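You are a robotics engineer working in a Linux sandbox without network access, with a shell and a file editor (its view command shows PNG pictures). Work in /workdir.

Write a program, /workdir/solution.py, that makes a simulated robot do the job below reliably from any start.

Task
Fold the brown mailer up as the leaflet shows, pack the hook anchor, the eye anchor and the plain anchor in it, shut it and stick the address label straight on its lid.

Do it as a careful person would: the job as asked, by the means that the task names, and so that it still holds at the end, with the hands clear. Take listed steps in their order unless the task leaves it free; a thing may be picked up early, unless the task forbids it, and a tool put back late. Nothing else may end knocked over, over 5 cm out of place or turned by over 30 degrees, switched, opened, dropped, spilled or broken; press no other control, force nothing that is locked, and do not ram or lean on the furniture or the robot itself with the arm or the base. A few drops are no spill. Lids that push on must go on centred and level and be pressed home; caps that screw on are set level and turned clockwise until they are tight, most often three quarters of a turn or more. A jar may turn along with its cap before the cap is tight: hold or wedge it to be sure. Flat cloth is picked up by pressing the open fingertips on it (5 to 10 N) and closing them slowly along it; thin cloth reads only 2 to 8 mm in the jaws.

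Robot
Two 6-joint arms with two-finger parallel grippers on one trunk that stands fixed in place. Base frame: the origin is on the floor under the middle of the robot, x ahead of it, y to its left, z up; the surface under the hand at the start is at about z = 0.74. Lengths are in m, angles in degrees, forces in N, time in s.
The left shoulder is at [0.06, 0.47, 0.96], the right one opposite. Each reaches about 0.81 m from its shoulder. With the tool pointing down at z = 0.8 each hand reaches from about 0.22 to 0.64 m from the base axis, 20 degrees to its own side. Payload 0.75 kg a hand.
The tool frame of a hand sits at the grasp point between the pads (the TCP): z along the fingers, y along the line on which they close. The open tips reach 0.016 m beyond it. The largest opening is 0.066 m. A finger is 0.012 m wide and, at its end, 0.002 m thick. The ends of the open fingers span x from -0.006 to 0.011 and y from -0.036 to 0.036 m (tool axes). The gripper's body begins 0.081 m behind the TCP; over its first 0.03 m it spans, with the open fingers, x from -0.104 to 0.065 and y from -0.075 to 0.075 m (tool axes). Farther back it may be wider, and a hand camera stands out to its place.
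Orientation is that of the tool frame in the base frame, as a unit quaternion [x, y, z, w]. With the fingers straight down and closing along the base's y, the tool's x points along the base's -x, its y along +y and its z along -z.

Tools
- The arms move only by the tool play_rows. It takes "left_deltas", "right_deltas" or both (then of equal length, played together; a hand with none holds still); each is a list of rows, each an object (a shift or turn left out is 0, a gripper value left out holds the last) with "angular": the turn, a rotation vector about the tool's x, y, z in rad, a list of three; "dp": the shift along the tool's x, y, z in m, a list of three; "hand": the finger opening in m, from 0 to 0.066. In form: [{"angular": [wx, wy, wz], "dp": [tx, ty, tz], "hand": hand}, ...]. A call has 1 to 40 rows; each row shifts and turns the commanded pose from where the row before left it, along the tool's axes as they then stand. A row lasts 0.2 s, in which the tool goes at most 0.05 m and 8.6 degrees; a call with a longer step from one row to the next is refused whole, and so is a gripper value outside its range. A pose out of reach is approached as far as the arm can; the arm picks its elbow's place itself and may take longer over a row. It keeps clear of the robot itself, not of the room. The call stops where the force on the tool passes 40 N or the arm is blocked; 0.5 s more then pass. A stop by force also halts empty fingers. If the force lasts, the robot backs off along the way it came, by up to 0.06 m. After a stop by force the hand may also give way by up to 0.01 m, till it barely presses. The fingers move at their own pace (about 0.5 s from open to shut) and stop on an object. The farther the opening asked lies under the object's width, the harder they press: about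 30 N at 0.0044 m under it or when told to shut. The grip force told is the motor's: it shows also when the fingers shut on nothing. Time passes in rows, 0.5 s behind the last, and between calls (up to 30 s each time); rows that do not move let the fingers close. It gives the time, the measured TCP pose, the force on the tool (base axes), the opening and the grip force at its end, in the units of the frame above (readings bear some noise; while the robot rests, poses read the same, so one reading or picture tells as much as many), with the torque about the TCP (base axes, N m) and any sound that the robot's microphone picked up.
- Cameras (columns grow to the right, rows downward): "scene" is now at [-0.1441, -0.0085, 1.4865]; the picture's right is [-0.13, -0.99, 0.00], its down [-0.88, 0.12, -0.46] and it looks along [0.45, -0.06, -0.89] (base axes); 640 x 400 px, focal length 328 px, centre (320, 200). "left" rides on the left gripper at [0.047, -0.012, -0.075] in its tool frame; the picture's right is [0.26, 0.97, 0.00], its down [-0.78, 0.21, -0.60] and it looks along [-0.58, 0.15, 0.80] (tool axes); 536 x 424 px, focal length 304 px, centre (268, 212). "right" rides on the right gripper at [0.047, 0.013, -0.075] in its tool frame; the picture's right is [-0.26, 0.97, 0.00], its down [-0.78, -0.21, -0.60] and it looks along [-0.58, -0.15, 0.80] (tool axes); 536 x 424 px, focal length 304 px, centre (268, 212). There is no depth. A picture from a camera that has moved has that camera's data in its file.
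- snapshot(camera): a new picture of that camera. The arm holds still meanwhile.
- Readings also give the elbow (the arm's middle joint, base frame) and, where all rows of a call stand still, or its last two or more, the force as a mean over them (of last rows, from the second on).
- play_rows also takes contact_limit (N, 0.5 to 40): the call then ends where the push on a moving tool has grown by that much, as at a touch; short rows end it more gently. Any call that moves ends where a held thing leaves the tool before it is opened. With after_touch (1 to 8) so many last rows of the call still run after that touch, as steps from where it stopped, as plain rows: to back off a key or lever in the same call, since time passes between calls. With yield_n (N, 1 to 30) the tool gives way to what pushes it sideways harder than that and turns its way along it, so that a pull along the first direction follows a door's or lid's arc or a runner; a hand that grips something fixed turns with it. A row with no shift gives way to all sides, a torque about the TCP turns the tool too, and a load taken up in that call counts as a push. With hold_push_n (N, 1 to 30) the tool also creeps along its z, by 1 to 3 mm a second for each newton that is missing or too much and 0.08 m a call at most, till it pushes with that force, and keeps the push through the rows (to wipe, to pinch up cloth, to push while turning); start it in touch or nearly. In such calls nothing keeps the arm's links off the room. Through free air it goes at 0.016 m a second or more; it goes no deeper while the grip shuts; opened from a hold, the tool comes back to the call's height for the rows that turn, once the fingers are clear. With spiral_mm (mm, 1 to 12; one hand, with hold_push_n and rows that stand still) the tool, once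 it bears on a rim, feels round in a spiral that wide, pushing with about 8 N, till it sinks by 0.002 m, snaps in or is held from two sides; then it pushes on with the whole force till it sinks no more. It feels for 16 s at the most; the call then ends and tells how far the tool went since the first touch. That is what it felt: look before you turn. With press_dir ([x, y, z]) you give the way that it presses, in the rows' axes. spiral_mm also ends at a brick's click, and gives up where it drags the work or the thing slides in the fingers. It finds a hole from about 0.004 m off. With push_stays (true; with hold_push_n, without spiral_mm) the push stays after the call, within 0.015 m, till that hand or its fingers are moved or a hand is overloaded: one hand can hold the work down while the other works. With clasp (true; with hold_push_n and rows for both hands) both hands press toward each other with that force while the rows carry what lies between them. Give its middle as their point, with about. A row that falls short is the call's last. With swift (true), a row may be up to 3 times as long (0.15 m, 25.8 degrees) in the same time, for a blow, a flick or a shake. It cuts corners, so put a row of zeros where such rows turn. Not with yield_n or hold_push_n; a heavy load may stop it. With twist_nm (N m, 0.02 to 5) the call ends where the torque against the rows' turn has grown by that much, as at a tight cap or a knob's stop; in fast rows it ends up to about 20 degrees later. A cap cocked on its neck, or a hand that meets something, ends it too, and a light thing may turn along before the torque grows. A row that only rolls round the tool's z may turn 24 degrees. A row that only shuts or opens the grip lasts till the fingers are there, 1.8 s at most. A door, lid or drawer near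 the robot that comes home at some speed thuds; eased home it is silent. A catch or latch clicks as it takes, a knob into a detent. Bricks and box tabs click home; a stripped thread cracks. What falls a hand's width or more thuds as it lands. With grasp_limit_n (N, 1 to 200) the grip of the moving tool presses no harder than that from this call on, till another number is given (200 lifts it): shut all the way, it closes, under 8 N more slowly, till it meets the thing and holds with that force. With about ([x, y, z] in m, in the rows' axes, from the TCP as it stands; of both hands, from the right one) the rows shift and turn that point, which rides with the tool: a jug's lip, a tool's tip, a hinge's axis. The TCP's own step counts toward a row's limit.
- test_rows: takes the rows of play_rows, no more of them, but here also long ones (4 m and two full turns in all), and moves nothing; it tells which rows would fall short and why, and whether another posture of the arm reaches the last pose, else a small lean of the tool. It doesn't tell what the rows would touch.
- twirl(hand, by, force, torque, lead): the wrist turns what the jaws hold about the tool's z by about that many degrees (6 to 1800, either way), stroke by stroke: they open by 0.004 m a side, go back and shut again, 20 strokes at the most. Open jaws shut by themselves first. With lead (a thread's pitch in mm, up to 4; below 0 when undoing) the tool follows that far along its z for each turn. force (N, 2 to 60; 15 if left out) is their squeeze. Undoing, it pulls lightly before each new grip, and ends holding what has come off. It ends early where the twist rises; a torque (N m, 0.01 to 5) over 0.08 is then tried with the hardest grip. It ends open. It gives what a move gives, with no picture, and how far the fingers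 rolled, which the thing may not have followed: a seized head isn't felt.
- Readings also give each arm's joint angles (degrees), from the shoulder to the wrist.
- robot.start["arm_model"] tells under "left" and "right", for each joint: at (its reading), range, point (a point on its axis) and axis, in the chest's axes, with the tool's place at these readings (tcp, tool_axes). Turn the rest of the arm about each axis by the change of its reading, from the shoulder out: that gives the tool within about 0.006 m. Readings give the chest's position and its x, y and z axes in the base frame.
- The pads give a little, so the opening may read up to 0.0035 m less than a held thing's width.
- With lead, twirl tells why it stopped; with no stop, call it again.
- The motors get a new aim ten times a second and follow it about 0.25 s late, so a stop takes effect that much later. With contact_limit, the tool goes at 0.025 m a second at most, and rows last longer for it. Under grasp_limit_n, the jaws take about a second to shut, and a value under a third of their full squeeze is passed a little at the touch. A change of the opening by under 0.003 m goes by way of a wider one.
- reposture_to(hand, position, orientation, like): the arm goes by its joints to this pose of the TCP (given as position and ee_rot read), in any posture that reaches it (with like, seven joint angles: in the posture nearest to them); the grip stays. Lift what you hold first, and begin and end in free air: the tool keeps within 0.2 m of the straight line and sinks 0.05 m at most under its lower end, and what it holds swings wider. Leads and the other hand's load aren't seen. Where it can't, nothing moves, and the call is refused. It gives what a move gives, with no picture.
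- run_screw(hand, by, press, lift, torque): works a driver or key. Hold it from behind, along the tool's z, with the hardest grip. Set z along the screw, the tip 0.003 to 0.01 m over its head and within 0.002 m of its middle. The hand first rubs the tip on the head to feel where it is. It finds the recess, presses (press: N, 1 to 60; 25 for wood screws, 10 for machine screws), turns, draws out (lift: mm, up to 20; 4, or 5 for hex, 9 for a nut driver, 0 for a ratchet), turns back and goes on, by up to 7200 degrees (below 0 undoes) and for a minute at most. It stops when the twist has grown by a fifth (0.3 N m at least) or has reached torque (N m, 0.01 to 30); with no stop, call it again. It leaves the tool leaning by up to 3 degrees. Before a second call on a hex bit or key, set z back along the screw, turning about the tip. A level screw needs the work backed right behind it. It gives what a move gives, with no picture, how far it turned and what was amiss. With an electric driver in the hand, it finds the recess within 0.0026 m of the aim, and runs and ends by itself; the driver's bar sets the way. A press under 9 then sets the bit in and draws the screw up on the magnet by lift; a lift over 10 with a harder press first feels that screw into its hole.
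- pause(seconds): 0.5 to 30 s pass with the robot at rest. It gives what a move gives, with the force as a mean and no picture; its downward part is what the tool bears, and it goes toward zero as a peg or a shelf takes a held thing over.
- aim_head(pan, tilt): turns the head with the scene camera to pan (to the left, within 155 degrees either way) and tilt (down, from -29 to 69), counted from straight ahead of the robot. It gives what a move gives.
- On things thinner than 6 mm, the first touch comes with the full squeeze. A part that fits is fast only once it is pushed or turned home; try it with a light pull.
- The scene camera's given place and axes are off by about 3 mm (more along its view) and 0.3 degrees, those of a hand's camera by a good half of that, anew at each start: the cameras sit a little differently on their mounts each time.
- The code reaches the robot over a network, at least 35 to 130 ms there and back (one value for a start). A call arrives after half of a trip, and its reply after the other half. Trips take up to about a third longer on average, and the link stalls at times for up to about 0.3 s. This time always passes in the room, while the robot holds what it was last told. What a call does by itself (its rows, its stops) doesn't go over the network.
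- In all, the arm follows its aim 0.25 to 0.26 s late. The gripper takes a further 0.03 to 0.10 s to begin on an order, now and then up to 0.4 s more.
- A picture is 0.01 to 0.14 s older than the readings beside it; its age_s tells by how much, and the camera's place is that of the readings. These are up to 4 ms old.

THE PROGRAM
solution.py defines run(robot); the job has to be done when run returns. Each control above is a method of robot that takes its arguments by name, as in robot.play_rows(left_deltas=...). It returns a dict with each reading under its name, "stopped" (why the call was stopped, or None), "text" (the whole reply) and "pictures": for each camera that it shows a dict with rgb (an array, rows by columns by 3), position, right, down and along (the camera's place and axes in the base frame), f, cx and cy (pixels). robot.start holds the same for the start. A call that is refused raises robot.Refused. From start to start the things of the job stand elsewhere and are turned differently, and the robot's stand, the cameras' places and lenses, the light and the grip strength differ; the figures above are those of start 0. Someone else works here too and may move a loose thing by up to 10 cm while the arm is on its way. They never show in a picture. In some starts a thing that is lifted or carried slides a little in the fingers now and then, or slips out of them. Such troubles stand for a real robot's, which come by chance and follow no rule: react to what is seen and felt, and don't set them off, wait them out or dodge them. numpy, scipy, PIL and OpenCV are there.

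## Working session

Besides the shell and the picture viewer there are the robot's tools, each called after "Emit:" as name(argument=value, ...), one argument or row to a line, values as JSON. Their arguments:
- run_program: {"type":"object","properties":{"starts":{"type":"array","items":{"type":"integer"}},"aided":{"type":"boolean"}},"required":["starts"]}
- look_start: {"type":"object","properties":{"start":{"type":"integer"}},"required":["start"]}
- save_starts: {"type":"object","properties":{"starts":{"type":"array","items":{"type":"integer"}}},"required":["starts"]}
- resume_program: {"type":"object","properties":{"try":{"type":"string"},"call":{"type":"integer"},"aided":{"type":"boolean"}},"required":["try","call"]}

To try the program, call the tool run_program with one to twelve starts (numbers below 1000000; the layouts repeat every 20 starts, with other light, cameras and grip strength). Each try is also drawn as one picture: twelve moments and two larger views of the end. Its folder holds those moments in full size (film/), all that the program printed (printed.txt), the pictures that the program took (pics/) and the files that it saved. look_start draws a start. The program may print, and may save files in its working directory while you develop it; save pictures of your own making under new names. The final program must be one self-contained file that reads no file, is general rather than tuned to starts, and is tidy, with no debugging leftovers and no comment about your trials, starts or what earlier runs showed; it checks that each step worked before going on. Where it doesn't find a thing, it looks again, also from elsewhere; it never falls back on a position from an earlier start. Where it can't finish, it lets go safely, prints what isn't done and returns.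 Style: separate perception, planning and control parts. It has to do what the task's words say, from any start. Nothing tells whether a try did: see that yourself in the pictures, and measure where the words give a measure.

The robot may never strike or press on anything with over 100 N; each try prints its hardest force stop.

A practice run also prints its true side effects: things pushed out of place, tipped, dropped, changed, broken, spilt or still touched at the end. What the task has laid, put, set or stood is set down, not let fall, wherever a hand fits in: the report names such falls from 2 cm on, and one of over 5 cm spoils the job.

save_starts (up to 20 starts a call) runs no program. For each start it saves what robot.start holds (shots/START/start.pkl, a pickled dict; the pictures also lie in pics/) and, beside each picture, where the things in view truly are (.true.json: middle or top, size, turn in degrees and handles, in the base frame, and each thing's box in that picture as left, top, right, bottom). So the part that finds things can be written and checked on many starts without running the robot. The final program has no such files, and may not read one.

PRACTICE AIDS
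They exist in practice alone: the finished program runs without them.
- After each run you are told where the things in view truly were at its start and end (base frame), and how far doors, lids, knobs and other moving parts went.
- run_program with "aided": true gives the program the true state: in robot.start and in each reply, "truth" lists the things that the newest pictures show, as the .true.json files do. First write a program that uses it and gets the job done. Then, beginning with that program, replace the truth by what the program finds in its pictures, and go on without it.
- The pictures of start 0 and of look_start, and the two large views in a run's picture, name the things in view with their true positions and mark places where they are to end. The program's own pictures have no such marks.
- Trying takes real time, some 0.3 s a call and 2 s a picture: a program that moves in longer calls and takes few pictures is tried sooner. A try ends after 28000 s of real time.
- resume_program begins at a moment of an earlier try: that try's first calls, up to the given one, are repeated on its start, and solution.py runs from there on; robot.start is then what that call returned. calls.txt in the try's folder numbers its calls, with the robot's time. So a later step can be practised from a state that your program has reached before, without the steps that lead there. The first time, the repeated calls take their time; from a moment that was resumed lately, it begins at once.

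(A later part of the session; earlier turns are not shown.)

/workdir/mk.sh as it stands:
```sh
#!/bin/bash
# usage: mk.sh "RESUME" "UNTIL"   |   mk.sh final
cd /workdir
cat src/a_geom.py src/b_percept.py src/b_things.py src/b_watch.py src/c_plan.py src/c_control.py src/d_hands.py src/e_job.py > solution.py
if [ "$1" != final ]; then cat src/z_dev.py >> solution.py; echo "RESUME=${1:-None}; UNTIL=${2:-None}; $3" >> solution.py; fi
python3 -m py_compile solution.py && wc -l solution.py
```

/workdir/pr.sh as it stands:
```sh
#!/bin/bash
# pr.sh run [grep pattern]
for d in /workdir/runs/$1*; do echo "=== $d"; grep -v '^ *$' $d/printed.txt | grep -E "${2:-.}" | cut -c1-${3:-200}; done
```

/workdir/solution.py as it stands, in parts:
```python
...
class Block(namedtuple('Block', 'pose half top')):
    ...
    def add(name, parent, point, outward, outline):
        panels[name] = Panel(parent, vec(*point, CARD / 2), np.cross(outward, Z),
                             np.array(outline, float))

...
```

```bash
cd /workdir; cp -r src old/src_072; ./pr.sh 072 'work shut_lid:24(3[0-9]|4[0-9]) r|~~|Trying' 130 | cut -c1-130 | sed 's/work shut_lid://' | head -90
```

```text
=== /workdir/runs/072_start459
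370   2438 r(-18,-14,99) e(-1.5,1.2,4.7) F(5,8,0) w45.1 F=86 Lid=50 T=113 box(6,3,1) tilt0
372   2438 r(-24,-14,73) e(2.6,1.2,2.4) F(1,2,8) w45.6 F=86 Lid=68 T=114 box(6,3,1) tilt0
373   2438 r(-27,-14,77) e(6.2,1.1,2.3) F(-6,-8,3) w50.0 F=86 Lid=71 T=100 box(6,3,1) tilt0
374   2441 r(-39,-19,58) e(5.6,-4.4,-2.9) F(-1,-0,6) w66.0 F=86 Lid=91 T=88 box(6,3,1) tilt0
=== /workdir/runs/072_start460
340   2438 r(-19,-12,98) e(-2.8,3.3,3.4) F(5,8,1) w45.2 F=86 Lid=51 T=114 box(-4,3,1) tilt0
342   2438 r(-26,-13,74) e(0.2,2.3,2.7) F(-0,1,7) w45.8 F=86 Lid=69 T=114 box(-4,3,1) tilt0
343   2438 r(-29,-13,79) e(5.1,2.3,4.5) F(-6,-5,5) w49.7 F=86 Lid=70 T=100 box(-4,3,1) tilt0
344   2441 r(-39,-20,59) e(6.1,-5.5,-2.4) F(-2,1,6) w65.9 F=86 Lid=91 T=88 box(-4,3,1) tilt0
=== /workdir/runs/072_start461
370   2438 r(-17,-12,98) e(-1.1,2.7,3.6) F(4,8,1) w45.4 F=86 Lid=51 T=115 box(6,4,0) tilt0
372   2438 r(-26,-12,73) e(0.5,2.6,2.4) F(-0,2,8) w45.6 F=86 Lid=70 T=113 box(6,4,0) tilt0
373   2438 r(-29,-14,77) e(5.2,1.4,2.6) F(-6,-5,4) w50.2 F=86 Lid=72 T=100 box(6,5,0) tilt0
374   2441 r(-39,-20,59) e(5.6,-4.5,-2.0) F(-0,2,8) w65.9 F=86 Lid=91 T=88 box(6,5,0) tilt0
=== /workdir/runs/072_start462
353   2438 r(-18,-11,97) e(-2.1,4.0,3.2) F(4,6,2) w45.1 F=86 Lid=51 T=116 box(2,0,-0) tilt0
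355   2438 r(-27,-12,73) e(-0.6,3.3,2.6) F(-0,3,6) w45.9 F=86 Lid=70 T=112 box(2,0,-0) tilt0
356   2438 r(-29,-13,78) e(4.7,2.2,3.0) F(-6,-4,5) w49.6 F=86 Lid=71 T=100 box(2,0,-0) tilt0
357   2441 r(-38,-19,59) e(6.7,-4.1,-1.7) F(-1,-0,8) w66.1 F=86 Lid=91 T=88 box(2,0,-0) tilt0
=== /workdir/runs/072_start464
364   2438 r(-16,-12,97) e(-0.2,3.4,3.1) F(5,6,2) w45.7 F=85 Lid=51 T=116 box(4,1,0) tilt0
366   2438 r(-25,-12,74) e(1.3,3.1,3.3) F(1,3,7) w46.7 F=85 Lid=69 T=112 box(4,1,0) tilt0
367   2438 r(-28,-13,79) e(5.6,2.0,3.8) F(-4,-3,4) w50.6 F=85 Lid=71 T=99 box(4,1,0) tilt0
368   2441 r(-39,-19,59) e(5.5,-4.3,-1.7) F(-1,1,7) w66.0 F=85 Lid=91 T=88 box(4,1,0) tilt0
=== /workdir/runs/072_start466
  ~~ 188 left off [-0.9 -0.5 -3.2] [-1.2  4.1 -2. ]
371   2438 r(-17,-11,99) e(-0.9,3.6,5.1) F(5,6,2) w44.0 F=87 Lid=49 T=116 box(6,-0,0) tilt0
373   2438 r(-27,-13,71) e(-0.7,1.7,0.5) F(-1,2,7) w45.7 F=87 Lid=71 T=110 box(8,-0,0) tilt0
374   2438 r(-29,-15,77) e(5.0,-0.3,1.9) F(-5,-6,4) w50.2 F=87 Lid=71 T=100 box(8,-0,0) tilt0
375   2441 r(-39,-21,58) e(5.5,-5.7,-3.2) F(-0,-0,7) w65.7 F=87 Lid=91 T=88 box(8,-0,0) tilt0
=== /workdir/runs/072_start467
334   2438 r(-12,-14,100) e(4.1,1.5,5.4) F(7,7,0) w44.0 F=87 Lid=44 T=125 box(7,-2,-1) tilt0
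336   2438 r(-24,-15,73) e(2.2,0.4,1.8) F(2,2,7) w45.5 F=87 Lid=67 T=122 box(6,-2,-2) tilt0
337   2438 r(-31,-14,77) e(3.2,1.4,2.6) F(-5,-7,4) w50.8 F=87 Lid=70 T=102 box(6,-2,-2) tilt0
338   2441 r(-41,-18,59) e(3.2,-3.2,-2.4) F(-0,-1,6) w66.2 F=87 Lid=91 T=88 box(6,-2,-2) tilt0
=== /workdir/runs/072_start468
360   2438 r(-18,-14,99) e(-2.2,1.3,4.5) F(2,3,0) w48.3 F=85 Lid=49 T=114 box(-5,4,0) tilt0
362   2438 r(-24,-13,72) e(2.0,1.5,1.5) F(-1,1,6) w46.1 F=85 Lid=71 T=112 box(-2,5,1) tilt0
363   2438 r(-27,-15,78) e(7.0,-0.3,3.0) F(-5,-5,3) w50.6 F=85 Lid=71 T=99 box(-2,5,2) tilt0
364   2441 r(-37,-21,59) e(7.5,-6.3,-2.3) F(-2,1,8) w65.9 F=85 Lid=91 T=88 box(-2,5,2) tilt0
=== /workdir/runs/072_start470
  ~~ 208 left off [-2.9 -2.9 -0.5] [ 0.1  4.7 -5.5]
389   2435 r(-12,-94,33) e(2.8,-1.7,-1.4) F(11,8,-2) w8.4 F=86 T=61 box(-5,5,-1) tilt0
402   2438 r(-17,-7,101) e(-1.3,7.7,6.3) F(5,8,2) w43.7 F=86 Lid=49 T=116 box(-3,5,1) tilt0
405   2438 r(-25,-12,71) e(1.1,2.5,-0.1) F(0,1,5) w44.2 F=86 Lid=73 T=112 box(-1,6,2) tilt0
406   2438 r(-28,-13,78) e(5.6,2.4,3.1) F(-6,-6,3) w49.9 F=86 Lid=72 T=100 box(-1,6,2) tilt0
407   2441 r(-39,-17,59) e(5.2,-2.3,-1.8) F(-3,-3,7) w66.1 F=86 Lid=91 T=88 box(-1,6,2) tilt0
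=== /workdir/runs/072_start476
328   2438 r(-17,-12,99) e(-1.2,2.9,5.1) F(5,6,2) w46.0 F=86 Lid=50 T=112 box(8,-4,0) tilt0
330   2438 r(-25,-15,70) e(0.9,0.2,-1.3) F(0,2,4) w44.5 F=86 Lid=73 T=111 box(8,-4,0) tilt0
331   2438 r(-28,-18,75) e(5.8,-2.8,0.0) F(-6,-7,3) w50.6 F=86 Lid=73 T=99 box(8,-4,0) tilt0
332   2441 r(-38,-21,59) e(6.6,-6.0,-2.6) F(4,5,8) w65.8 F=86 Lid=91 T=88 box(8,-3,0) tilt0
=== /workdir/runs/072_start479
394   2438 r(-18,-11,98) e(-1.5,3.9,3.8) F(4,6,2) w45.1 F=86 Lid=51 T=114 box(4,3,1) tilt0
396   2438 r(-26,-12,74) e(0.3,3.4,2.7) F(1,4,7) w45.9 F=86 Lid=70 T=112 box(4,3,1) tilt0
397   2438 r(-27,-13,78) e(6.4,2.2,3.1) F(-2,2,4) w50.0 F=86 Lid=71 T=100 box(4,3,1) tilt0
398   2441 r(-38,-19,60) e(7.0,-4.1,-1.5) F(4,4,7) w66.1 F=86 Lid=91 T=88 box(4,3,1) tilt0
=== /workdir/runs/072_start485
359   2438 r(-18,-10,98) e(-1.8,5.1,3.5) F(4,7,2) w45.3 F=86 Lid=50 T=115 box(0,1,-1) tilt0
361   2438 r(-26,-12,73) e(-0.1,3.4,2.6) F(1,3,7) w45.9 F=86 Lid=69 T=113 box(0,1,-1) tilt0
362   2438 r(-28,-14,77) e(5.3,0.9,2.1) F(-6,-6,3) w50.1 F=86 Lid=71 T=100 box(0,1,-1) tilt0
363   2441 r(-37,-20,58) e(7.4,-5.1,-2.7) F(-2,-1,7) w65.9 F=86 Lid=91 T=88 box(0,1,-1) tilt0
```

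View /workdir/runs/072_start461/film.png

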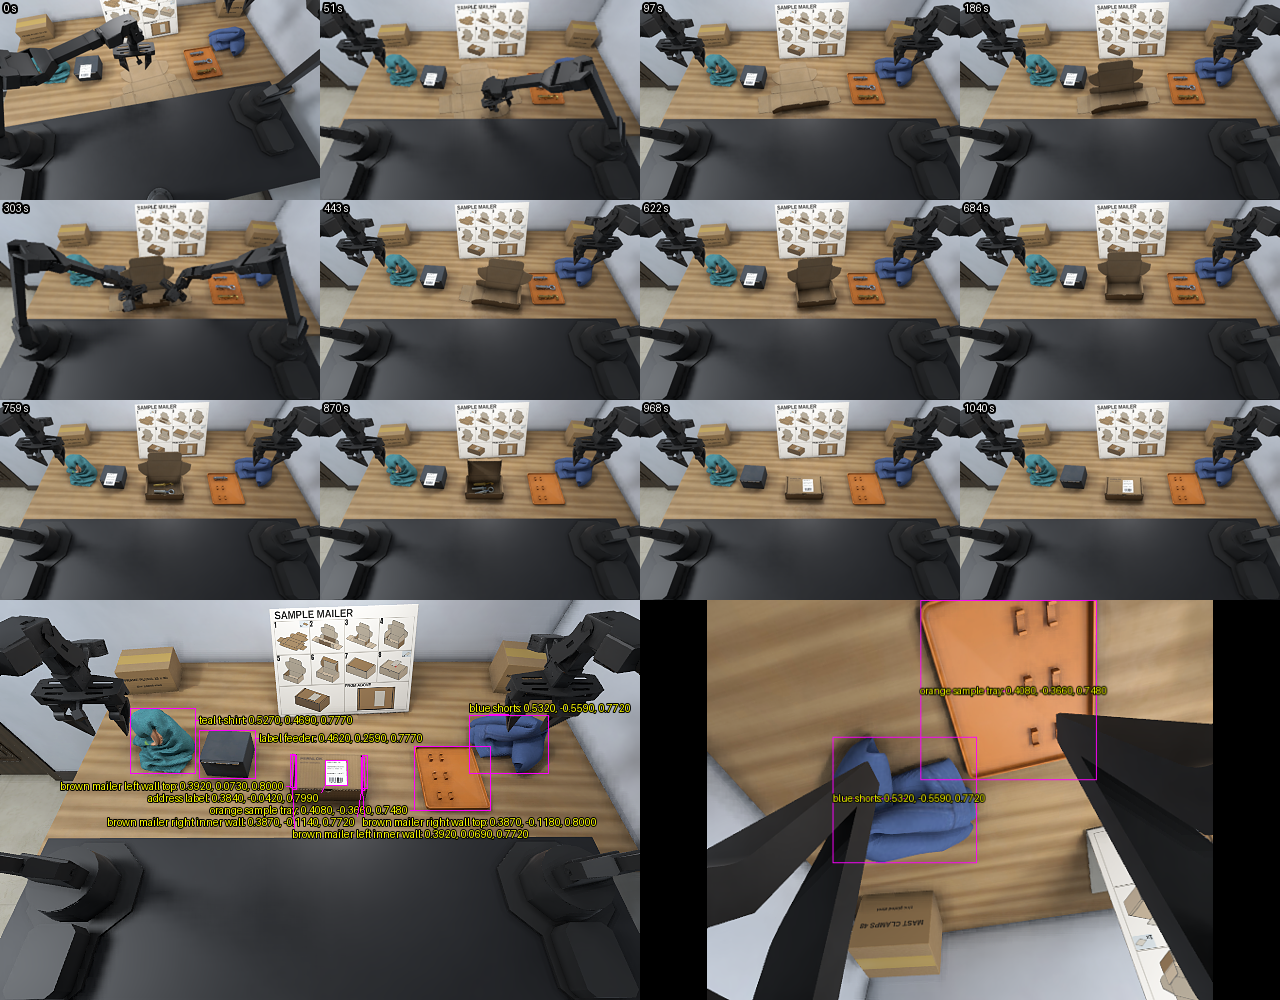

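```bash
cd /workdir; cat src/a_geom.py; sed -n '1,/^class Belief/p' src/b_percept.py
```

```text
"""Folds a roll-end mailer, packs three anchors in it, shuts it and labels it.

Lengths are in mm and angles in degrees. The mailer's frame has its origin on the table
under the middle of the base, u (x) toward the lid, v (y) to the left and z up.
"""
import re
from collections import namedtuple
from copy import copy
from functools import partial
from itertools import product

import cv2
import numpy as np
from scipy import ndimage
from scipy.optimize import minimize
from scipy.spatial.distance import cdist
from scipy.spatial.transform import Rotation


class Failed(Exception):
    """A step of the job could not be done."""


def require(condition, complaint):
    if not condition:
        raise Failed(complaint)


# ======================================================================================
# Geometry
# ======================================================================================

U, V, Z = np.eye(3)
LEFT, RIGHT, SCENE = 1, -1, 0
HAND = {LEFT: 'left', RIGHT: 'right'}
TABLE = 740.0


def vec(*values):
    return np.array(values, float)


def unit(v):
    return np.asarray(v, float) / np.linalg.norm(v)


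def at_most(v, length):
    return v * min(1, length / max(np.linalg.norm(v), 1e-9))


def sin(angle):
    return np.sin(np.radians(angle))


def cos(angle):
    return np.cos(np.radians(angle))


def atan2(y, x):
    return np.degrees(np.arctan2(y, x))


def wrap(angle):
    return (angle + 180) % 360 - 180


def steps(start, end, most):
    """Evenly spaced values after start, up to and with end, at most `most` apart."""
    return np.linspace(start, end, max(1, int(np.ceil(abs(end - start) / most))) + 1)[1:]


def turn(axis, angle):
    """Rotation matrix about a unit axis."""
    cross = np.array([[0, -axis[2], axis[1]], [axis[2], 0, -axis[0]], [-axis[1], axis[0], 0]])
    return np.eye(3) + sin(angle) * cross + (1 - cos(angle)) * cross @ cross


def rotvec(matrix):
    return Rotation.from_matrix(matrix).as_rotvec()


def from_rotvec(vector):
    return Rotation.from_rotvec(vector).as_matrix()


class Pose(namedtuple('Pose', 'p R')):
    """A place and an orientation; also the map from that frame to its parent's."""

    def __matmul__(self, other):
        return Pose(self.p + self.R @ other.p, self.R @ other.R)

    def __call__(self, points):
        return np.asarray(points, float) @ self.R.T + self.p

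    @property
    def inv(self):
        return Pose(-self.R.T @ self.p, self.R.T)

    @property
    def yaw(self):
        return atan2(self.R[1, 0], self.R[0, 0])


WORLD = Pose(np.zeros(3), np.eye(3))


def planar(x, y, yaw=0, z=0):
    return Pose(vec(x, y, z), turn(Z, yaw))


def on_table(x, y, yaw=0, height=0):
    return planar(x, y, yaw, TABLE + height)


def hinged(point, axis, angle):
    """The motion that turns by angle about a line."""
    R = turn(axis, angle)
    return Pose(point - R @ point, R)


def between(a, b, share):
    return Pose(a.p + share * (b.p - a.p), a.R @ from_rotvec(share * rotvec(a.R.T @ b.R)))


def in_steps(poses, shift, spin):
    """Poses along a path, at most so many mm and degrees apart."""
    result = list(poses[:1])
    for a, b in zip(poses, poses[1:]):
        count = max(np.linalg.norm(b.p - a.p) / shift,
                    np.degrees(np.linalg.norm(rotvec(a.R.T @ b.R))) / spin, 1e-6)
        result += [between(a, b, share) for share in steps(0, 1, 1 / count)]
    return result


class Block(namedtuple('Block', 'pose half top')):
    """An upright box on the table: the pose of its middle, its half sides and its height."""

    def distance(self, points):
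        aside = (np.abs(self.pose.inv(points)[..., :2]) - self.half).max(-1)
        return np.maximum(aside, points[..., 2] - TABLE - self.top)


def tool(back, closing):
    """Hand orientation from the direction fingertip-to-wrist and the line of closing.

    The hand's camera lies on the side back x closing, its bulky housing opposite."""
    z = -unit(back)
    y = unit(closing - z * (closing @ z))
    return np.column_stack([np.cross(y, z), y, z])


def lean(toward, angle):
    """The vertical, leant by angle toward a level direction."""
    return cos(angle) * Z + sin(angle) * np.asarray(toward, float)


# ======================================================================================
# The arms' kinematics
# ======================================================================================

TIP = vec(3.6, 0, 16)                   # the shut fingertips, from the TCP in tool axes
UPPER_ARM, FOREARM, WRIST_TO_TCP = vec(59.55, 0, 300), 300.0, 200.0
JOINT_LOW, JOINT_HIGH = vec(-175, -104, 14, -175, -105, -175), vec(175, 70, 178, 175, 126, 175)
JOINT_STIFFNESS = vec(48, 265, 240, 10.4, 37, 10.4)     # N m per radian
MOUNTING_PLATE = Block(on_table(0, 0), vec(180, 700), 90)


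def shoulder(side):
    return vec(60, 470 * side, 960)


def chain(side, q):
    """Fingertip pose, and each joint's place and axis, at joint angles q."""
    p, R, joints = shoulder(side), np.eye(3), []
    links = (0 * Z, UPPER_ARM, FOREARM * Z, 0 * Z, 0 * Z, WRIST_TO_TCP * Z + TIP)
    for axis, angle, link in zip((-side * Z, V, V, -side * Z, V, -side * Z), q, links):
        joints.append((p, R @ axis))
        R = R @ turn(axis, angle)
        p = p + R @ link
    return Pose(p, R), joints


def forward(side, q):
    return chain(side, q)[0]


def jacobian(side, q):
    """Fingertip shift per radian of each joint."""
    tip, joints = chain(side, q)
    return np.column_stack([np.cross(axis, tip.p - p) for p, axis in joints])


def give(side, q, force):
    """How far the soft joints yield when the fingertips exert a force."""
    return np.degrees(jacobian(side, q).T @ force / 1000 / JOINT_STIFFNESS)


def postures(side, pose):
    """Joint angles for a fingertip pose, by the sign of the wrist's bend; none if too far."""
    wrist = pose(-TIP - WRIST_TO_TCP * Z) - shoulder(side)
    upper, kink = np.linalg.norm(UPPER_ARM), atan2(UPPER_ARM[0], UPPER_ARM[2])
    bend = (wrist @ wrist - upper ** 2 - FOREARM ** 2) / (2 * upper * FOREARM)
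    if abs(bend) > 1:
        return {}
    bend = np.degrees(np.arccos(bend))
    yaw = atan2(wrist[1], wrist[0])
    lift = (atan2(np.hypot(*wrist[:2]), wrist[2]) - kink
            - atan2(FOREARM * sin(bend), upper + FOREARM * cos(bend)))
    M = (turn(Z, yaw) @ turn(V, lift + bend + kink)).T @ pose.R
    q = vec(-side * yaw, lift, bend + kink, -side * atan2(M[1, 2], M[0, 2]),
            np.degrees(np.arccos(np.clip(M[2, 2], -1, 1))), -side * atan2(M[2, 1], -M[2, 0]))
    return {1: q, -1: wrap(q + vec(0, 0, 0, 180, -2 * q[4], 180))}


def allowed(q, margin=0):
    return q is not None and (q > JOINT_LOW + margin).all() and (q < JOINT_HIGH - margin).all()


def inverse(side, pose, near):
    """Joint angles for a fingertip pose, in the posture next to `near`; None if too far."""
    options = [near + wrap(q - near) for q in postures(side, pose).values()]
    return min(options, key=lambda q: np.abs(q - near).sum(), default=None)


def follow(side, q, poses, margin=0):
    """The joint angles after going straight through the poses; None if the arm can't."""
    for pose in in_steps(poses, 30, 8):
        last, q = q, inverse(side, pose, q)
        if not allowed(q, margin) or np.abs(q - last).max() > 35:
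            return None
    return q


def hand_points(gap):
    """Points all over a hand, from its fingertips."""
    slices = [(-5 - 0.36 * s, 5 + 0.36 * s, gap / 2 + 2 + 0.46 * s, s) for s in range(0, 61, 12)]
    slices += [(-34, 25, 75, 92), (-34, 25, 75, 122), (-106, -30, 35, 100), (-106, -30, 35, 150),
               (25, 60, 25, 80), (-34, 30, 45, 170)]
    return np.array([(x, y, -s) for low, high, half, s in slices
                     for x in np.linspace(low, high, 3) for y in np.linspace(-half, half, 5)])


# ======================================================================================
# The mailer
# ======================================================================================

CARD = 3.0
WALL_U, EAR_V, SIDE_V, WING_V = 56.5, 95.0, 98.3, 87.0     # creases of the flat blank
TOP_V, INNER_V, INNER_END = 156.5, 163.2, 218.5
LID_U, FLAP_U, FLAP_END = 114.6, 223.7, 275.5
FRONT, BACK = -1, 1
WALLS = {FRONT: 'front', BACK: 'back'}

Panel = namedtuple('Panel', 'parent point axis outline')


def build_panels():
    """Every panel's parent, crease and outline (u, v) in the flat blank, parents first."""
    panels = {}

    def add(name, parent, point, outward, outline):
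        panels[name] = Panel(parent, vec(*point, CARD / 2), np.cross(outward, Z),
                             np.array(outline, float))

    def mirrored(half):
        return half + [(u, -v) for u, v in reversed(half)]

    add('base', None, (0, 0), U, mirrored([(-WALL_U, SIDE_V), (WALL_U, SIDE_V)]))
    add('front', 'base', (-WALL_U, 0), -U, mirrored(
        [(-104, 0.1), (-107, 7.5), (-LID_U, 10.5), (-LID_U, EAR_V), (-WALL_U, EAR_V)]))
    add('back', 'base', (WALL_U, 0), U, mirrored([(WALL_U, EAR_V), (LID_U, EAR_V)]))
    add('lid', 'back', (LID_U, 0), U, mirrored([(LID_U, WING_V), (FLAP_U, WING_V)]))
    add('flap', 'lid', (FLAP_U, 0), U, mirrored(
        [(FLAP_U, 82), (253.5, 82), (262, 80.3), (269, 75.5), (273.8, 68.5), (FLAP_END, 60)]))
    ear = [(59, EAR_V), (59, 144), (63, 148), (96.5, 148), (110.5, 123), (112.5, EAR_V)]
    wing = [(118, WING_V), (121, 100), (128, 111), (140, 123), (152, 131), (163, 135.5),
            (200, 135.5), (216, WING_V)]
    for side in (LEFT, RIGHT):
        def strip(v0, half0, v1, half1):
            return [(-half0, side * v0), (-half1, side * v1), (half1, side * v1),
                    (half0, side * v0)]

        for end, wall in WALLS.items():
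            add(('ear', end, side), wall, (0, side * EAR_V), side * V,
                [(end * u, side * v) for u, v in ear])
        add(('wing', side), 'lid', (0, side * WING_V), side * V, [(u, side * v) for u, v in wing])
        add(('outer', side), 'base', (0, side * SIDE_V), side * V,
            strip(SIDE_V, 57.5, TOP_V, 57.5))
        add(('top', side), ('outer', side), (0, side * TOP_V), side * V,
            strip(TOP_V, 57.5, INNER_V, 54))
        add(('inner', side), ('top', side), (0, side * INNER_V), side * V,
            strip(INNER_V, 54, INNER_END, 52))
    return panels


PANELS = build_panels()
NAMES = list(PANELS)


def lineage(name):
    """A panel and those by which it hangs on the base."""
    return [] if name is None else [name] + lineage(PANELS[name].parent)


def children(name):
    return [other for other in NAMES if PANELS[other].parent == name]


def fold(angles):
    """For each panel, the motion from the flat blank to where these angles put it."""
    places = {}
    for name, panel in PANELS.items():
        places[name] = (places.get(panel.parent, WORLD)
                        @ hinged(panel.point, panel.axis, angles.get(name, 0)))
    return places


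def folded(name, angles):
    return fold(angles)[name]


# ======================================================================================
# Perception: pictures, and the mailer in them
# ======================================================================================

FINGER_SLICES = (((-5.5, 5.5), (0, 2), -0.5), ((-10, 7.5), (0, 7), 12), ((-22, 16), (2, 19), 45),
                 ((-30, 20), (4, 38), 62), ((-30, 20), (6, 46), 85))
TABLE_SPOTS = np.mgrid[210:621:10, -450:451:10, TABLE:TABLE + 1].reshape(3, -1).T


class View:
    """A picture with its camera, whose pose is in the base frame.

    `wood` is the table's hue in that camera; if not given, it is taken from this picture."""

    def __init__(self, picture, wood=None):
        axes = np.column_stack([picture[key] for key in ('right', 'down', 'along')])
        self.pose = Pose(1000 * vec(*picture['position']), Rotation.from_matrix(axes).as_matrix())
        self.f, self.centre = picture['f'], vec(picture['cx'], picture['cy']) - 0.5
        self.rgb = np.asarray(picture['rgb'])[..., :3].astype(np.float32)
        log = np.log(self.rgb + 6)
        self.light = log.mean(2)
        self.warmth = log[..., 0] - log[..., 2]
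        smooth, tint = (cv2.GaussianBlur(x, (0, 0), 1) for x in (self.rgb, self.warmth))
        dark = smooth.max(2) < 75
        black = dark & (tint < np.percentile(tint[dark], 35) + 0.3) if dark.any() else dark
        black = cv2.morphologyEx(black.astype(np.uint8), cv2.MORPH_OPEN, np.ones((4, 4)))
        self.robot = cv2.dilate(black, np.ones((7, 7))).astype(np.float32)
        self.wood = self.table_hue() if wood is None else wood

    def cover_fingers(self, mount, gap):
        """Marks where a hand's camera sees its own fingers."""
        for flip in (1, -1):
            corners = [(x, flip * (gap / 2 + y), -back)
                       for xs, ys, back in FINGER_SLICES for x in xs for y in ys]
            pixels = np.clip(self.pixels(mount.inv(corners)), -4000, 4000).astype(np.int32)
            cv2.fillConvexPoly(self.robot, cv2.convexHull(pixels), 1)

    def cover_plate(self):
        """Marks where the scene camera sees the robot's mounting plate."""
        self.robot[MOUNTING_PLATE.distance(self.plane(TABLE + MOUNTING_PLATE.top)) < 6] = 1

    def hues(self):
        """How warm, green and light each pixel is."""
        log = np.log(cv2.GaussianBlur(self.rgb, (0, 0), 0.6) + 6)
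        return [log @ mix for mix in ([1, 0, -1], [-0.65, 1, -0.35], [0, 1, 0])]

    def table_hue(self):
        pixels = self.project(TABLE_SPOTS)
        shown = self.sample(self.robot, pixels, 1) == 0
        require(shown.any(), 'the table is not in view')
        return [np.nanmedian(self.sample(x, pixels)[shown]) for x in self.hues()[:2]]

    def against_wood(self):
        """How much warmer, greener and lighter than the table each pixel is."""
        warmth, green, light = hues = self.hues()
        wood = (np.abs(warmth - self.wood[0] - 0.05) < 0.25) & (np.abs(green - self.wood[1]) < 0.07)
        wood &= light > np.log(70)
        return [x - np.median(x[wood] if wood.any() else x) for x in hues]

    def pixels(self, points):
        """Pixels of points given in the camera's frame."""
        return points[..., :2] / np.maximum(points[..., 2:], 1) * self.f + self.centre

    def project(self, points):
        return self.pixels(self.pose.inv(points))

    def rays(self, pixels):
        pixels = np.asarray(pixels, float)
        rays = np.concatenate([(pixels - self.centre) / self.f, np.ones_like(pixels[..., :1])], -1)
        return rays @ self.pose.R.T

    def cast(self, pixels, height):
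        """Where the rays through pixels meet a level plane."""
        rays = self.rays(pixels)
        return self.pose.p + rays * (height - self.pose.p[2]) / rays[..., 2:]

    def plane(self, height):
        """For each pixel, the point of a level plane that it shows."""
        return self.cast(np.indices(self.light.shape)[::-1].transpose(1, 2, 0), height)

    @staticmethod
    def sample(image, pixels, outside=np.nan):
< truncated lines 404-411 >
...whether it is the panel's crease)."""
    marks = {name: [] for name in PANELS}
    for name, panel in PANELS.items():
        creases = [other for key, other in PANELS.items() if name in (key, other.parent)
                   and other.parent is not None]
        outline = np.c_[panel.outline, np.full(len(panel.outline), CARD / 2)]
        if np.cross(outline, np.roll(outline, -1, 0))[:, 2].sum() < 0:
            outline = outline[::-1]
        for a, b in zip(outline, np.roll(outline, -1, 0)):
            on = [c for c in creases
                  if np.abs(np.cross(np.array([a, b]) - c.point, c.axis)).max() < 0.1]
            if not on or on[0] is panel:
                marks[name].append((a, b, bool(on)))
    return marks


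MARKS = build_marks()


def within(outline, points, margin):
    """Which points lie inside a convex outline, or within margin of it."""
    hull = cv2.convexHull(outline.astype(np.float32))[:, 0]
    sides = np.roll(hull, -1, 0) - hull
    normals = sides[:, ::-1] * [1, -1] / np.linalg.norm(sides, axis=1, keepdims=True)
    return ((points[:, None, :2] - hull) * normals).sum(2).max(1) < margin


class Sketch:
    """Short pieces of the mailer's lines that a camera sees; `seen` is the mailer's pose
    in the camera's frame."""

    def __init__(self, view, seen, angles, panels=NAMES):
        self.pitch = np.clip(7000 / np.linalg.norm(seen.p), 8, 14)
        eye, places = seen.inv.p, fold(angles)
        rows = [row for name in panels for mark in MARKS[name]
                for row in self.cut(view, seen @ places[name], name, angles.get(name, 0), *mark)]
        self.count = len(rows)
        if rows:
            self.owner, self.beside, self.flat, self.along, self.scored = map(np.array, zip(*rows))
            shown = ~self.hidden(self.place(self.flat, angles), eye, places)
            for key in ('owner', 'beside', 'flat', 'along', 'scored'):
                setattr(self, key, getattr(self, key)[shown])
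            self.count = int(shown.sum())

    def cut(self, view, seen, name, angle, a, b, crease):
        """The pieces of one line, moved out to where it shows on the thick card."""
        along, sight = unit(b - a), seen.inv.p - (a + b) / 2
        outward, offset = np.cross(along, Z), np.sign(sight[2]) * Z
        if crease and angle > 12:
            inside = turn(PANELS[name].axis, -angle / 2) @ Z
            hollow = min(sight[2], sight @ turn(PANELS[name].axis, -angle) @ Z) > 0
            offset = inside / max(cos(angle / 2), 0.5) if hollow else -1.2 * inside
        elif abs(sight[2]) < 0.08 * np.linalg.norm(sight) and sight @ outward < 0:
            return []
        dense = np.linspace(a, b, int(np.linalg.norm(b - a)) + 2) + CARD / 2 * offset
        local = seen(dense)
        pixels = view.pixels(local)
        walked = np.r_[0, np.cumsum(np.linalg.norm(np.diff(pixels, axis=0), axis=1))]
        count = min(int(walked[-1] / self.pitch + 0.6), len(dense))
        middles = np.searchsorted(walked, (np.arange(count) + 0.5) * walked[-1] / max(count, 1))
        beside = NAMES.index(PANELS[name].parent if crease else name)
        return [(NAMES.index(name), beside, dense[i], along, crease and angle <= 12)
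                for i in np.unique(middles)
                if local[i, 2] > 30 and (np.abs(pixels[i] / view.centre - 1) < 1).all()]

    def hidden(self, points, eye, places):
        result = np.zeros(len(points), bool)
        for index, name in enumerate(NAMES):
            p, e = (places[name].inv(x) - CARD / 2 * Z for x in (points, eye))
            crosses = (p[:, 2] * e[2] < 0) & (self.owner != index) & (self.beside != index)
            p = p[crosses]
            result[crosses] |= within(PANELS[name].outline,
                                      p + (e - p) * p[:, 2:] / (p[:, 2:] - e[2]), 1.5)
        return result

    def place(self, flat, angles):
        points, places = np.empty_like(flat), fold(angles)
        for index in np.unique(self.owner):
            points[self.owner == index] = places[NAMES[index]](flat[self.owner == index])
        return points


def ramp(x, low, high):
    return np.clip((x - low) / (high - low), 0, 1).astype(np.float32)


def saturated(x):
    return x ** 2 / (1 + x ** 2)


class Probes(Sketch):
    """A sketch with the lines that the picture shows within `reach` pixels of each piece."""

    MOST_LINES = 10

    def __init__(self, view, seen, angles, reach, panels=NAMES):
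        super().__init__(view, seen, angles, panels)
        self.view = view
        if not self.count:
            return

        def pixels(flat):
            return view.pixels(seen(self.place(flat, angles)))

        self.origin = pixels(self.flat)
        tangent = pixels(self.flat + 0.5 * self.along) - self.origin
        tangent /= np.linalg.norm(tangent, axis=1, keepdims=True)
        self.normal = tangent @ [[0, 1], [-1, 0]]
        outward = pixels(self.flat + np.cross(self.along, Z)) - self.origin
        self.normal *= np.where((outward * self.normal).sum(1) < 0, -1, 1)[:, None]
        rim = pixels(self.flat * [1, 1, -1] + CARD * Z) - self.origin
        shows_rim = ((rim * self.normal).sum(1) > 1.5) & (self.owner == self.beside)
        self.noise = np.hypot(0.8, 0.6 * view.f / seen(self.place(self.flat, angles))[:, 2])
        self.across = np.arange(-reach - 6, reach + 6.1, 0.5)
        grid = (self.origin[:, None, None] + self.across[:, None, None] * self.normal[:, None, None]
                + np.linspace(-0.43, 0.43, 7)[:, None] * self.pitch * tangent[:, None, None])
        self.free = ndimage.minimum_filter1d(view.sample(view.robot, grid, 1).max(2) < 0.5, 5, 1)
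        strength = self.respond(grid, shows_rim) * self.free
        best = np.argsort(-strength, 1)[:, :self.MOST_LINES]
        self.offsets, self.strength = self.across[best], np.take_along_axis(strength, best, 1)

    def respond(self, grid, shows_rim):
        """0 to 1 across each piece: how much it looks like a scored line, or like an edge."""
        light, warmth = (self.view.sample(image, grid, 0).mean(2)
                         for image in (self.view.light, self.view.warmth))
        scale = self.pitch / 14
        line = (ndimage.gaussian_filter1d(light, 7 * scale, 1)
                - ndimage.gaussian_filter1d(light, 2 * scale, 1))
        step, tint = (ndimage.gaussian_filter1d(x, 2.2 * scale, 1, order=1) for x in (light, warmth))
        step = np.where(shows_rim[:, None] & (step > 0), 0, step)
        raw = np.where(self.scored[:, None], line / 0.02, np.hypot(step / 0.012, tint / 0.010))
        return ((raw == ndimage.maximum_filter1d(raw, 5, 1)) & (raw > 0.3)) * saturated(raw)

    def shifts(self, seen, angles):
        """How far each piece lies from where it was probed, across its line."""
        pixels = self.view.pixels(seen(self.place(self.flat, angles)))
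        return ((pixels - self.origin) * self.normal).sum(1)

    def nearness(self, shifts, spread):
        return self.strength * np.exp(-0.5 * ((self.offsets - shifts[..., None]) / spread[:, None]) ** 2)

    def scores(self, shifts, slack=1.2):
        """How well each piece lies on a line; NaN where the picture can't tell."""
        index = np.clip(np.searchsorted(self.across, shifts), 0, len(self.across) - 1)
        return np.where(self.free[np.arange(self.count), index],
                        self.nearness(shifts, slack * self.noise).max(-1), np.nan)


def nudged(pose, x):
    """A pose shifted by x[:3] and turned by x[3:6] in its own axes."""
    return pose @ Pose(x[:3], from_rotvec(np.radians(x[3:6])))


def slope(function, x, h=0.01):
    base = function(x)
    return np.column_stack([(function(x + h * e) - base) / h for e in np.eye(len(x))])


CHANCE = 0.3        # the score of a piece that lies anywhere
Fit = namedtuple('Fit', 'x information score pieces merit panels')


def found(fit):
    return fit.score > 0.53 and fit.merit > 7


def track(view, seen, angles, prior, loose=(), panels=NAMES):
    """Fits the mailer to a picture: a nudge of `seen`, then changes of the loose creases.

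    `prior` is the covariance of these. Many guesses drawn from it are let settle on the
    lines near them; the best one is probed anew."""
    def state(x):
        changed = {name: angles.get(name, 0) + d for name, d in zip(loose, x[6:])}
        return nudged(seen, x), {**angles, **changed}

    x, stiffness, random = np.zeros(len(prior)), np.linalg.inv(prior), np.random.default_rng(0)
    for reach, count, share in ((60, 150, 1.2), (20, 40, 0.3), (6, 1, 0)):
        probes = Probes(view, *state(x), reach, panels)
        if probes.count < 6:
            return Fit(x, 0 * prior, 0, 0, 0, {})
        J = slope(lambda y: probes.shifts(*state(y)), x)
        guesses = x + random.multivariate_normal(0 * x, share ** 2 * prior, count)
        guesses[0] = x
        for blur in np.geomspace(reach / 7, 0.3, 9):
            spread = np.hypot(blur, probes.noise)
            near = probes.nearness((guesses - x) @ J.T, spread)
            total = near.sum(2)
            aim = (near * probes.offsets).sum(2) / np.maximum(total, 1e-9) + J @ x
            weighted = J.T * (total / (total + 0.15) / (1.3 * spread) ** 2)[:, None]
            information = weighted @ J
            guesses = np.linalg.solve(information + stiffness, weighted @ aim[..., None])[..., 0]
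        scores = probes.scores((guesses - x) @ J.T)
        merits = np.nansum(scores - CHANCE, 1) - 0.4 * (guesses @ stiffness * guesses).sum(1)
        best = np.argmax(merits)
        x = guesses[best]
    scores, shown = scores[best], np.isfinite(scores[best])
    swung = np.where(probes.owner == probes.beside, probes.owner, probes.beside)
    return Fit(x, information[best], scores[shown].sum() / max(shown.sum(), 1), shown.sum(), merits[best],
               {name: scores[shown & (swung == index)] for index, name in enumerate(NAMES)})


def belies(fit, name):
    """Whether the picture lacks the lines of a panel that should be in view."""
    scores = fit.panels[name]
    return len(scores) >= 4 and scores.mean() < 0.35


def scan(view, seen, angles, name):
    """The angle at which a crease puts its panel best on the picture's lines, or None."""
    index, merits = NAMES.index(name), {}
    for angle in range(-20, 126, 4):
        probes = Probes(view, seen, {**angles, name: angle}, 10, [name, *children(name)])
        if probes.count:
            scores = probes.scores(np.zeros(probes.count), 2)[probes.beside == index]
            merits[angle] = np.nansum(scores - 1.4 * CHANCE)
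    best = max(merits, key=merits.get, default=None)
    return best if merits and merits[best] > 1.2 else None


def line_maps(view, count):
    """For `count` directions, how near each pixel is to a line that runs that way."""
    maps = []
    y, x = np.mgrid[-7:8, -7:8]
    for angle in np.arange(count) * 180 / count:
        along, across = x * cos(angle) + y * sin(angle), y * cos(angle) - x * sin(angle)
        narrow, wide = (np.exp(-(along / 3) ** 2 / 2 - (across / s) ** 2 / 2) for s in (0.7, 2))
        narrow, wide = narrow / narrow.sum(), wide / wide.sum()
        line = cv2.filter2D(view.light, -1, wide - narrow)
        step = cv2.filter2D(view.light, -1, narrow * across)
        maps.append(saturated(np.hypot(np.maximum(line, 0) / 0.015, step / 0.025)))
    maps = np.array(maps)
    maps = np.maximum(maps - maps.mean(0), 0)
    maps = [cv2.GaussianBlur(cv2.dilate(m, np.ones((3, 3))), (0, 0), 0.8) for m in maps]
    return [(m - cv2.GaussianBlur(m, (0, 0), 6)) * (1 - view.robot) for m in maps]


def sweep(view, around, angles, reach, spin, panels, count=8):
    """The likeliest places of the mailer within `reach` mm and `spin` degrees of one."""
    maps, rated = line_maps(view, 12), []
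    shifts = np.mgrid[-reach:reach + 1:6, -reach:reach + 1:6, 0:1].reshape(3, -1).T
    for yaw in np.arange(-spin, spin + 1, 5):
        place = around @ planar(0, 0, yaw)
        sketch = Sketch(view, view.pose.inv @ place, angles, panels)
        points = place(sketch.place(sketch.flat, angles))
        tangent = (view.project(place(sketch.place(sketch.flat + sketch.along, angles)))
                   - view.project(points))
        ways = np.round(atan2(tangent[:, 1], tangent[:, 0]) / 180 * len(maps)) % len(maps)
        total = sum(view.sample(maps[int(way)], view.project(shifts[:, None] + points[ways == way]),
                                0).sum(1) for way in np.unique(ways))
        rated += [(total[i], Pose(place.p + shifts[i], place.R)) for i in np.argsort(-total)[:30]]
    places = []
    for _, place in sorted(rated, key=lambda item: -item[0]):
        if len(places) < count and all(
                np.linalg.norm(place.p - other.p) > 15 or abs(wrap(place.yaw - other.yaw)) > 7
                for other in places):
            places.append(place)
    return places


def shade(view, place, angles):
    """0 to 1: how far the picture is dark card where the raised front wall would be."""
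    spots = np.mgrid[-104:-62:8, -80:81:16, 0:1].reshape(3, -1).T
    pixels = view.project((place @ folded('front', angles))(spots))
    warmth, _, light = (view.sample(image, pixels, 0) for image in view.against_wood())
    return np.mean(ramp(-light, 0.1, 1.5) * (warmth > -0.25)) if angles['front'] > 60 else 0


def nominal_mount(side):
    """A hand camera's pose from the fingertips."""
    axes = [[0.2563 * side, 0.9666, 0], [-0.7754, 0.2059 * side, -0.597],
            [-0.577, 0.1528 * side, 0.8023]]
    return Pose(vec(43.6, -12.45 * side, -91.5), Rotation.from_matrix(np.transpose(axes)).as_matrix())


FINGER_OUTLINE = np.array([[6.8, 40.4, -11.5], [5.1, 32.9, 0.5], [-4.95, 32.6, -0.2],
                           [-9.65, 33.95, -12.2]])


def measure_mount(view, side):
    """Where a hand camera truly sits, from the outline of the open fingertips."""
    nominal = nominal_mount(side)
    light = cv2.GaussianBlur(np.exp(view.light), (0, 0), 1.2)

    def misfit(shift):
        total = 0
        for flip in (1, -1):
            corners = view.pixels(Pose(nominal.p + shift, nominal.R).inv(FINGER_OUTLINE * [1, flip, 1]))
            for a, b in zip(corners, corners[1:]):
                normal = unit(b - a) @ [[0, 1], [-1, 0]]
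                normal *= np.sign((a - corners.mean(0)) @ normal)
                line = np.linspace(a, b, 9)[1:-1]
                outer, inner = view.sample(light, np.array([line + normal, line - normal]), 0)
                total += np.mean(outer - inner)
        return 0.2 * shift @ shift - total

    guesses = np.mgrid[-3:4:1.5, -3:4:1.5, -3:4:3].reshape(3, -1).T
    best = minimize(misfit, min(guesses, key=misfit) + 0.3, method='Powell', options={'xtol': 0.01})
    return Pose(nominal.p + best.x, nominal.R)


SURE, UNKNOWN = 5, 90       # doubts about a crease's angle
TOPS = [('top', side) for side in HAND]     # too narrow to be looked for by themselves
CREEP = 2                   # how far a bent crease may move between two looks


class Belief:
```

```bash
cd /workdir; ./mk.sh final; cp solution.py /tmp/before_tidy.py; awk 'length>100{c++} END{print c}' solution.py; for f in a_geom b_percept b_things b_watch c_plan c_control d_hands e_job; do awk -v f=$f 'length>100{print f":"NR":"length": "$0}' src/$f.py; done; python3 - <<'E'
import ast,re,collections
s=open('/workdir/solution.py').read(); t=ast.parse(s)
names=collections.Counter(re.findall(r'[A-Za-z_]\w*',s))
defs=set()
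for n in ast.walk(t):
    if isinstance(n,(ast.FunctionDef,ast.ClassDef)): defs.add(n.name)
    if isinstance(n,ast.Name) and isinstance(n.ctx,ast.Store): defs.add(n.id)
    if isinstance(n,ast.Attribute) and isinstance(n.ctx,ast.Store): defs.add(n.attr)
    if isinstance(n,ast.alias): defs.add(n.asname or n.name)
loads={n.id for n in ast.walk(t) if isinstance(n,ast.Name) and isinstance(n.ctx,ast.Load)}|{n.attr for n in ast.walk(t) if isinstance(n,ast.Attribute) and isinstance(n.ctx,ast.Load)}
print('never loaded',sorted(defs-loads))
for f in ast.walk(t):
    if isinstance(f,ast.FunctionDef):
        st={n.id for n in ast.walk(f) if isinstance(n,ast.Name) and isinstance(n.ctx,ast.Store)}|{a.arg for a in f.args.args}
        ld={n.id for n in ast.walk(f) if isinstance(n,ast.Name) and isinstance(n.ctx,ast.Load)}
        u=st-ld-{'_','self'}
        if u: print(f.name,u)
E
```

```text
2562 solution.py
49
b_percept:220:101:         step, tint = (ndimage.gaussian_filter1d(x, 2.2 * scale, 1, order=1) for x in (light, warmth))
b_percept:231:105:         return self.strength * np.exp(-0.5 * ((self.offsets - shifts[..., None]) / spread[:, None]) ** 2)
b_percept:289:106:     return Fit(x, information[best], scores[shown].sum() / max(shown.sum(), 1), shown.sum(), merits[best],
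b_percept:363:102:     return Pose(vec(43.6, -12.45 * side, -91.5), Rotation.from_matrix(np.transpose(axes)).as_matrix())
b_percept:378:104:             corners = view.pixels(Pose(nominal.p + shift, nominal.R).inv(FINGER_OUTLINE * [1, flip, 1]))
b_things:16:102:         tinge = 0.25 * cv2.GaussianBlur(self.orange, (0, 0), 3)     # the tray's, on thin things in it
b_things:90:104:     return match(view, evidence, pattern(shape, 0.75, ground), rough, 5, np.arange(-6, 6.1, 0.75), 0.75)
b_things:125:102:     return score / anchor.contrast, spot(view, evidence, bolt, pose, 3, 6)[1] @ planar(anchor.lead, 0)
c_plan:49:107:     return [Plan(side, 1, [Way(flip * p, tool(flip * back, closing), OPEN)]) for p, back, closing in views]
c_plan:79:101:         return Way(heel + R @ out * span / 2 + height * Z, R @ tool(lean(-U, tilt), closing), **more)
c_plan:126:103:          Way(ear_grip(end, 0, 48, 0).p, gap=4, speed=4), Way(*ear_grip(end, *first), 0, 4), *still(2)])
c_plan:142:110:     back = [Way(*ear_grip(end, wall, ear, slant), speed=6) for wall, ear in ((130, -20), (110, -10), (90, 0))]
c_plan:144:109:                 [LET_UP, Way(gap=14), Way(), *back, Way(gap=30), Way(), Way(backed(back[-1], 50), speed=10)])
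c_plan:189:105:     return Way(vec(GRIP_U, side * v, z) + (-1 if inner else 1) * side * R[:, 1] * gap / 2, R, gap, speed)
c_plan:224:102:     curling = {20: (83, 98, 25, 52), 45: (68, 88, 25, 52), 60: (58, 76, 25, 54), 90: (50, 62, 25, 57),
c_plan:225:105:                110: (51, 45, 21, 54), 135: (55, 28, 16, 50), 145: (62, 19, 12, 43), 160: (76, 22, 8, 28),
c_plan:234:104:         [way(76, 35, 8, 34)._replace(force=0 * Z), way(48, 50, 21, OPEN, 10), way(45, 95, 25, OPEN, 10),
c_plan:242:105:         [Way(gap=0), *still(3), Way(force=-force * Z), Way(R=astride(side, 0)), Way(R=astride(side, -7)),
c_plan:268:104:     ways = [Way(b, speed=8, force=-7 * Z + 3.5 * at_most(b - a, 1)) for a, b in zip(points, points[1:])]
c_plan:304:101:     return Plan(RIGHT, 1, [Way(grip + 80 * Z, R)], [Way(grip + 20 * Z)], [Way(grip, speed=4), Way()],
c_plan:310:108:     return Plan(RIGHT, 1, [Way(vec(-25, -170, 150), tool(lean(-U, 10), -V), OPEN), Way(vec(-10, -12, 150))],
c_plan:325:111:             vec(LID_U + 72, side * (WING_V + 28), CARD / 2), tool(cos(25) * U + sin(25) * side * V, -side * Z))
c_plan:332:102:                 [Way(gap=0), *still(2), Way(force=-6 * Z), *[Way(*grip(a), speed=5) for a in angles]],
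c_plan:420:102:                 [LET_UP, Way(end.p + 15 * Z, speed=4), Way(end.p + 50 * Z), Way(vec(-20, -190, 150))])
c_plan:438:102:                 [Way(vec(x, 0, z), speed=5) for x, z in ((-30, 12), (-36, 28), (-46, 48), (-60, 70))])
c_plan:444:105:     return Plan(LEFT, -1, [Way(peel.leave[-1].p + 15 * Z, dipping(33))], peel.leave[::-1], peel.work[:1],
c_plan:463:113:                  Way(end - 28 * site.R[:, 0] + 8 * Z, speed=3), Way(vec(-45, 60, 140)), Way(vec(-30, 200, 160))])
c_plan:481:102:     parts = ([Way(vec(35, -50, 120), outward(RIGHT, 38, 0, -15), 0)], [Way(vec(25, 0, 75), speed=15)],
c_control:69:118:         return {'dp': (shift / 1000).tolist(), 'angular': spin.tolist(), 'hand': float(np.clip(gap / 1000, 0, 0.066))}
c_control:173:111:             return {side: way._replace(speed=12) for side, way in ways.items() if self.arm[side].is_off(12, 4)}
c_control:239:102:         q = follow(side, arm.q_goal + arm.offsets, [arm.goal] + [self.frame @ pose for pose in poses])
e_job:28:111:                   for what, step in (('fold the ears in', self.fold_ears), ('roll the side', self.roll_side))],
e_job:30:104:                 *[(f'pack the {anchor.name} anchor', partial(self.pack, anchor)) for anchor in ANCHORS],
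e_job:34:101:                 ('have the lid shut', self.keep_shut), ('have the label straight', self.check_label)]
e_job:77:102:                 presses = {side: Pose(vec(0, side * 95, LID_TOP), astride(side, 25)) for side in HAND}
e_job:81:101:                 presses = {side: Pose(vec(-12, side * 135, CARD), astride(side, 0)) for side in HAND}
e_job:128:103:             later = [plan_ear_nip(BACK), plan_ear_scoop(BACK), plan_wall(BACK)] if end == FRONT else []
e_job:134:112:             grasp, swing, holds = plan_ear_pinch(end, start, self.angle(ear)), plan_wall(end, start), holds[-1:]
e_job:149:101:         self.expect((wall, 85, 8), (ear, 0, 8), (('ear', end, LEFT), {FRONT: -13, BACK: -1}[end], 4))
e_job:156:107:         sweeps = {end: plan_ear(end, side) for end in (BACK, FRONT) if self.angle(('ear', end, side)) < 72}
e_job:160:106:         later = [plan_erect(side), plan_side_scoop(side), plan_side_roll(side)] if not self.rolled else []
e_job:216:114:         self.expect((outer, 90, 0), (top, 82, 0), (inner, 98, 0), *[(('ear', end, side), 90, 0) for end in WALLS])
e_job:240:105:             plans += [*[plan(side, -6) for side in HAND for plan in (plan_wing_bend, plan_wing_squeeze)],
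e_job:249:102:         require(all(self.arms.at(side).p[2] < LID_TOP + 8 for side in HAND), 'a side stands too high')
e_job:281:112:             plans = choose_packing(anchor, arms.frame, pose.p[2] - TABLE, self.belief.place, self.belief.angles)
e_job:320:105:         score, pose = find_anchor(self.eyes.view(RIGHT), anchor, place @ planar(0, 0, 0, 11), 70, others)
e_job:349:103:         self.expect(*[(('wing', side), expected, 10) for side in sides], ('lid', self.angle('lid'), 3))
e_job:384:115:         self.expect(*[(name, 90, 0) for name in ('front', 'back', 'lid', 'flap', ('wing', LEFT), ('wing', RIGHT))])
e_job:431:103:         plane = Pose(arms.arm[LEFT].pose.p, arms.frame.R @ turn(V, LABEL_DIP)) @ planar(LABEL_AHEAD, 0)
never loaded ['_', '__call__', '__matmul__', 'brass', 'felt', 'run', 'silver']
```

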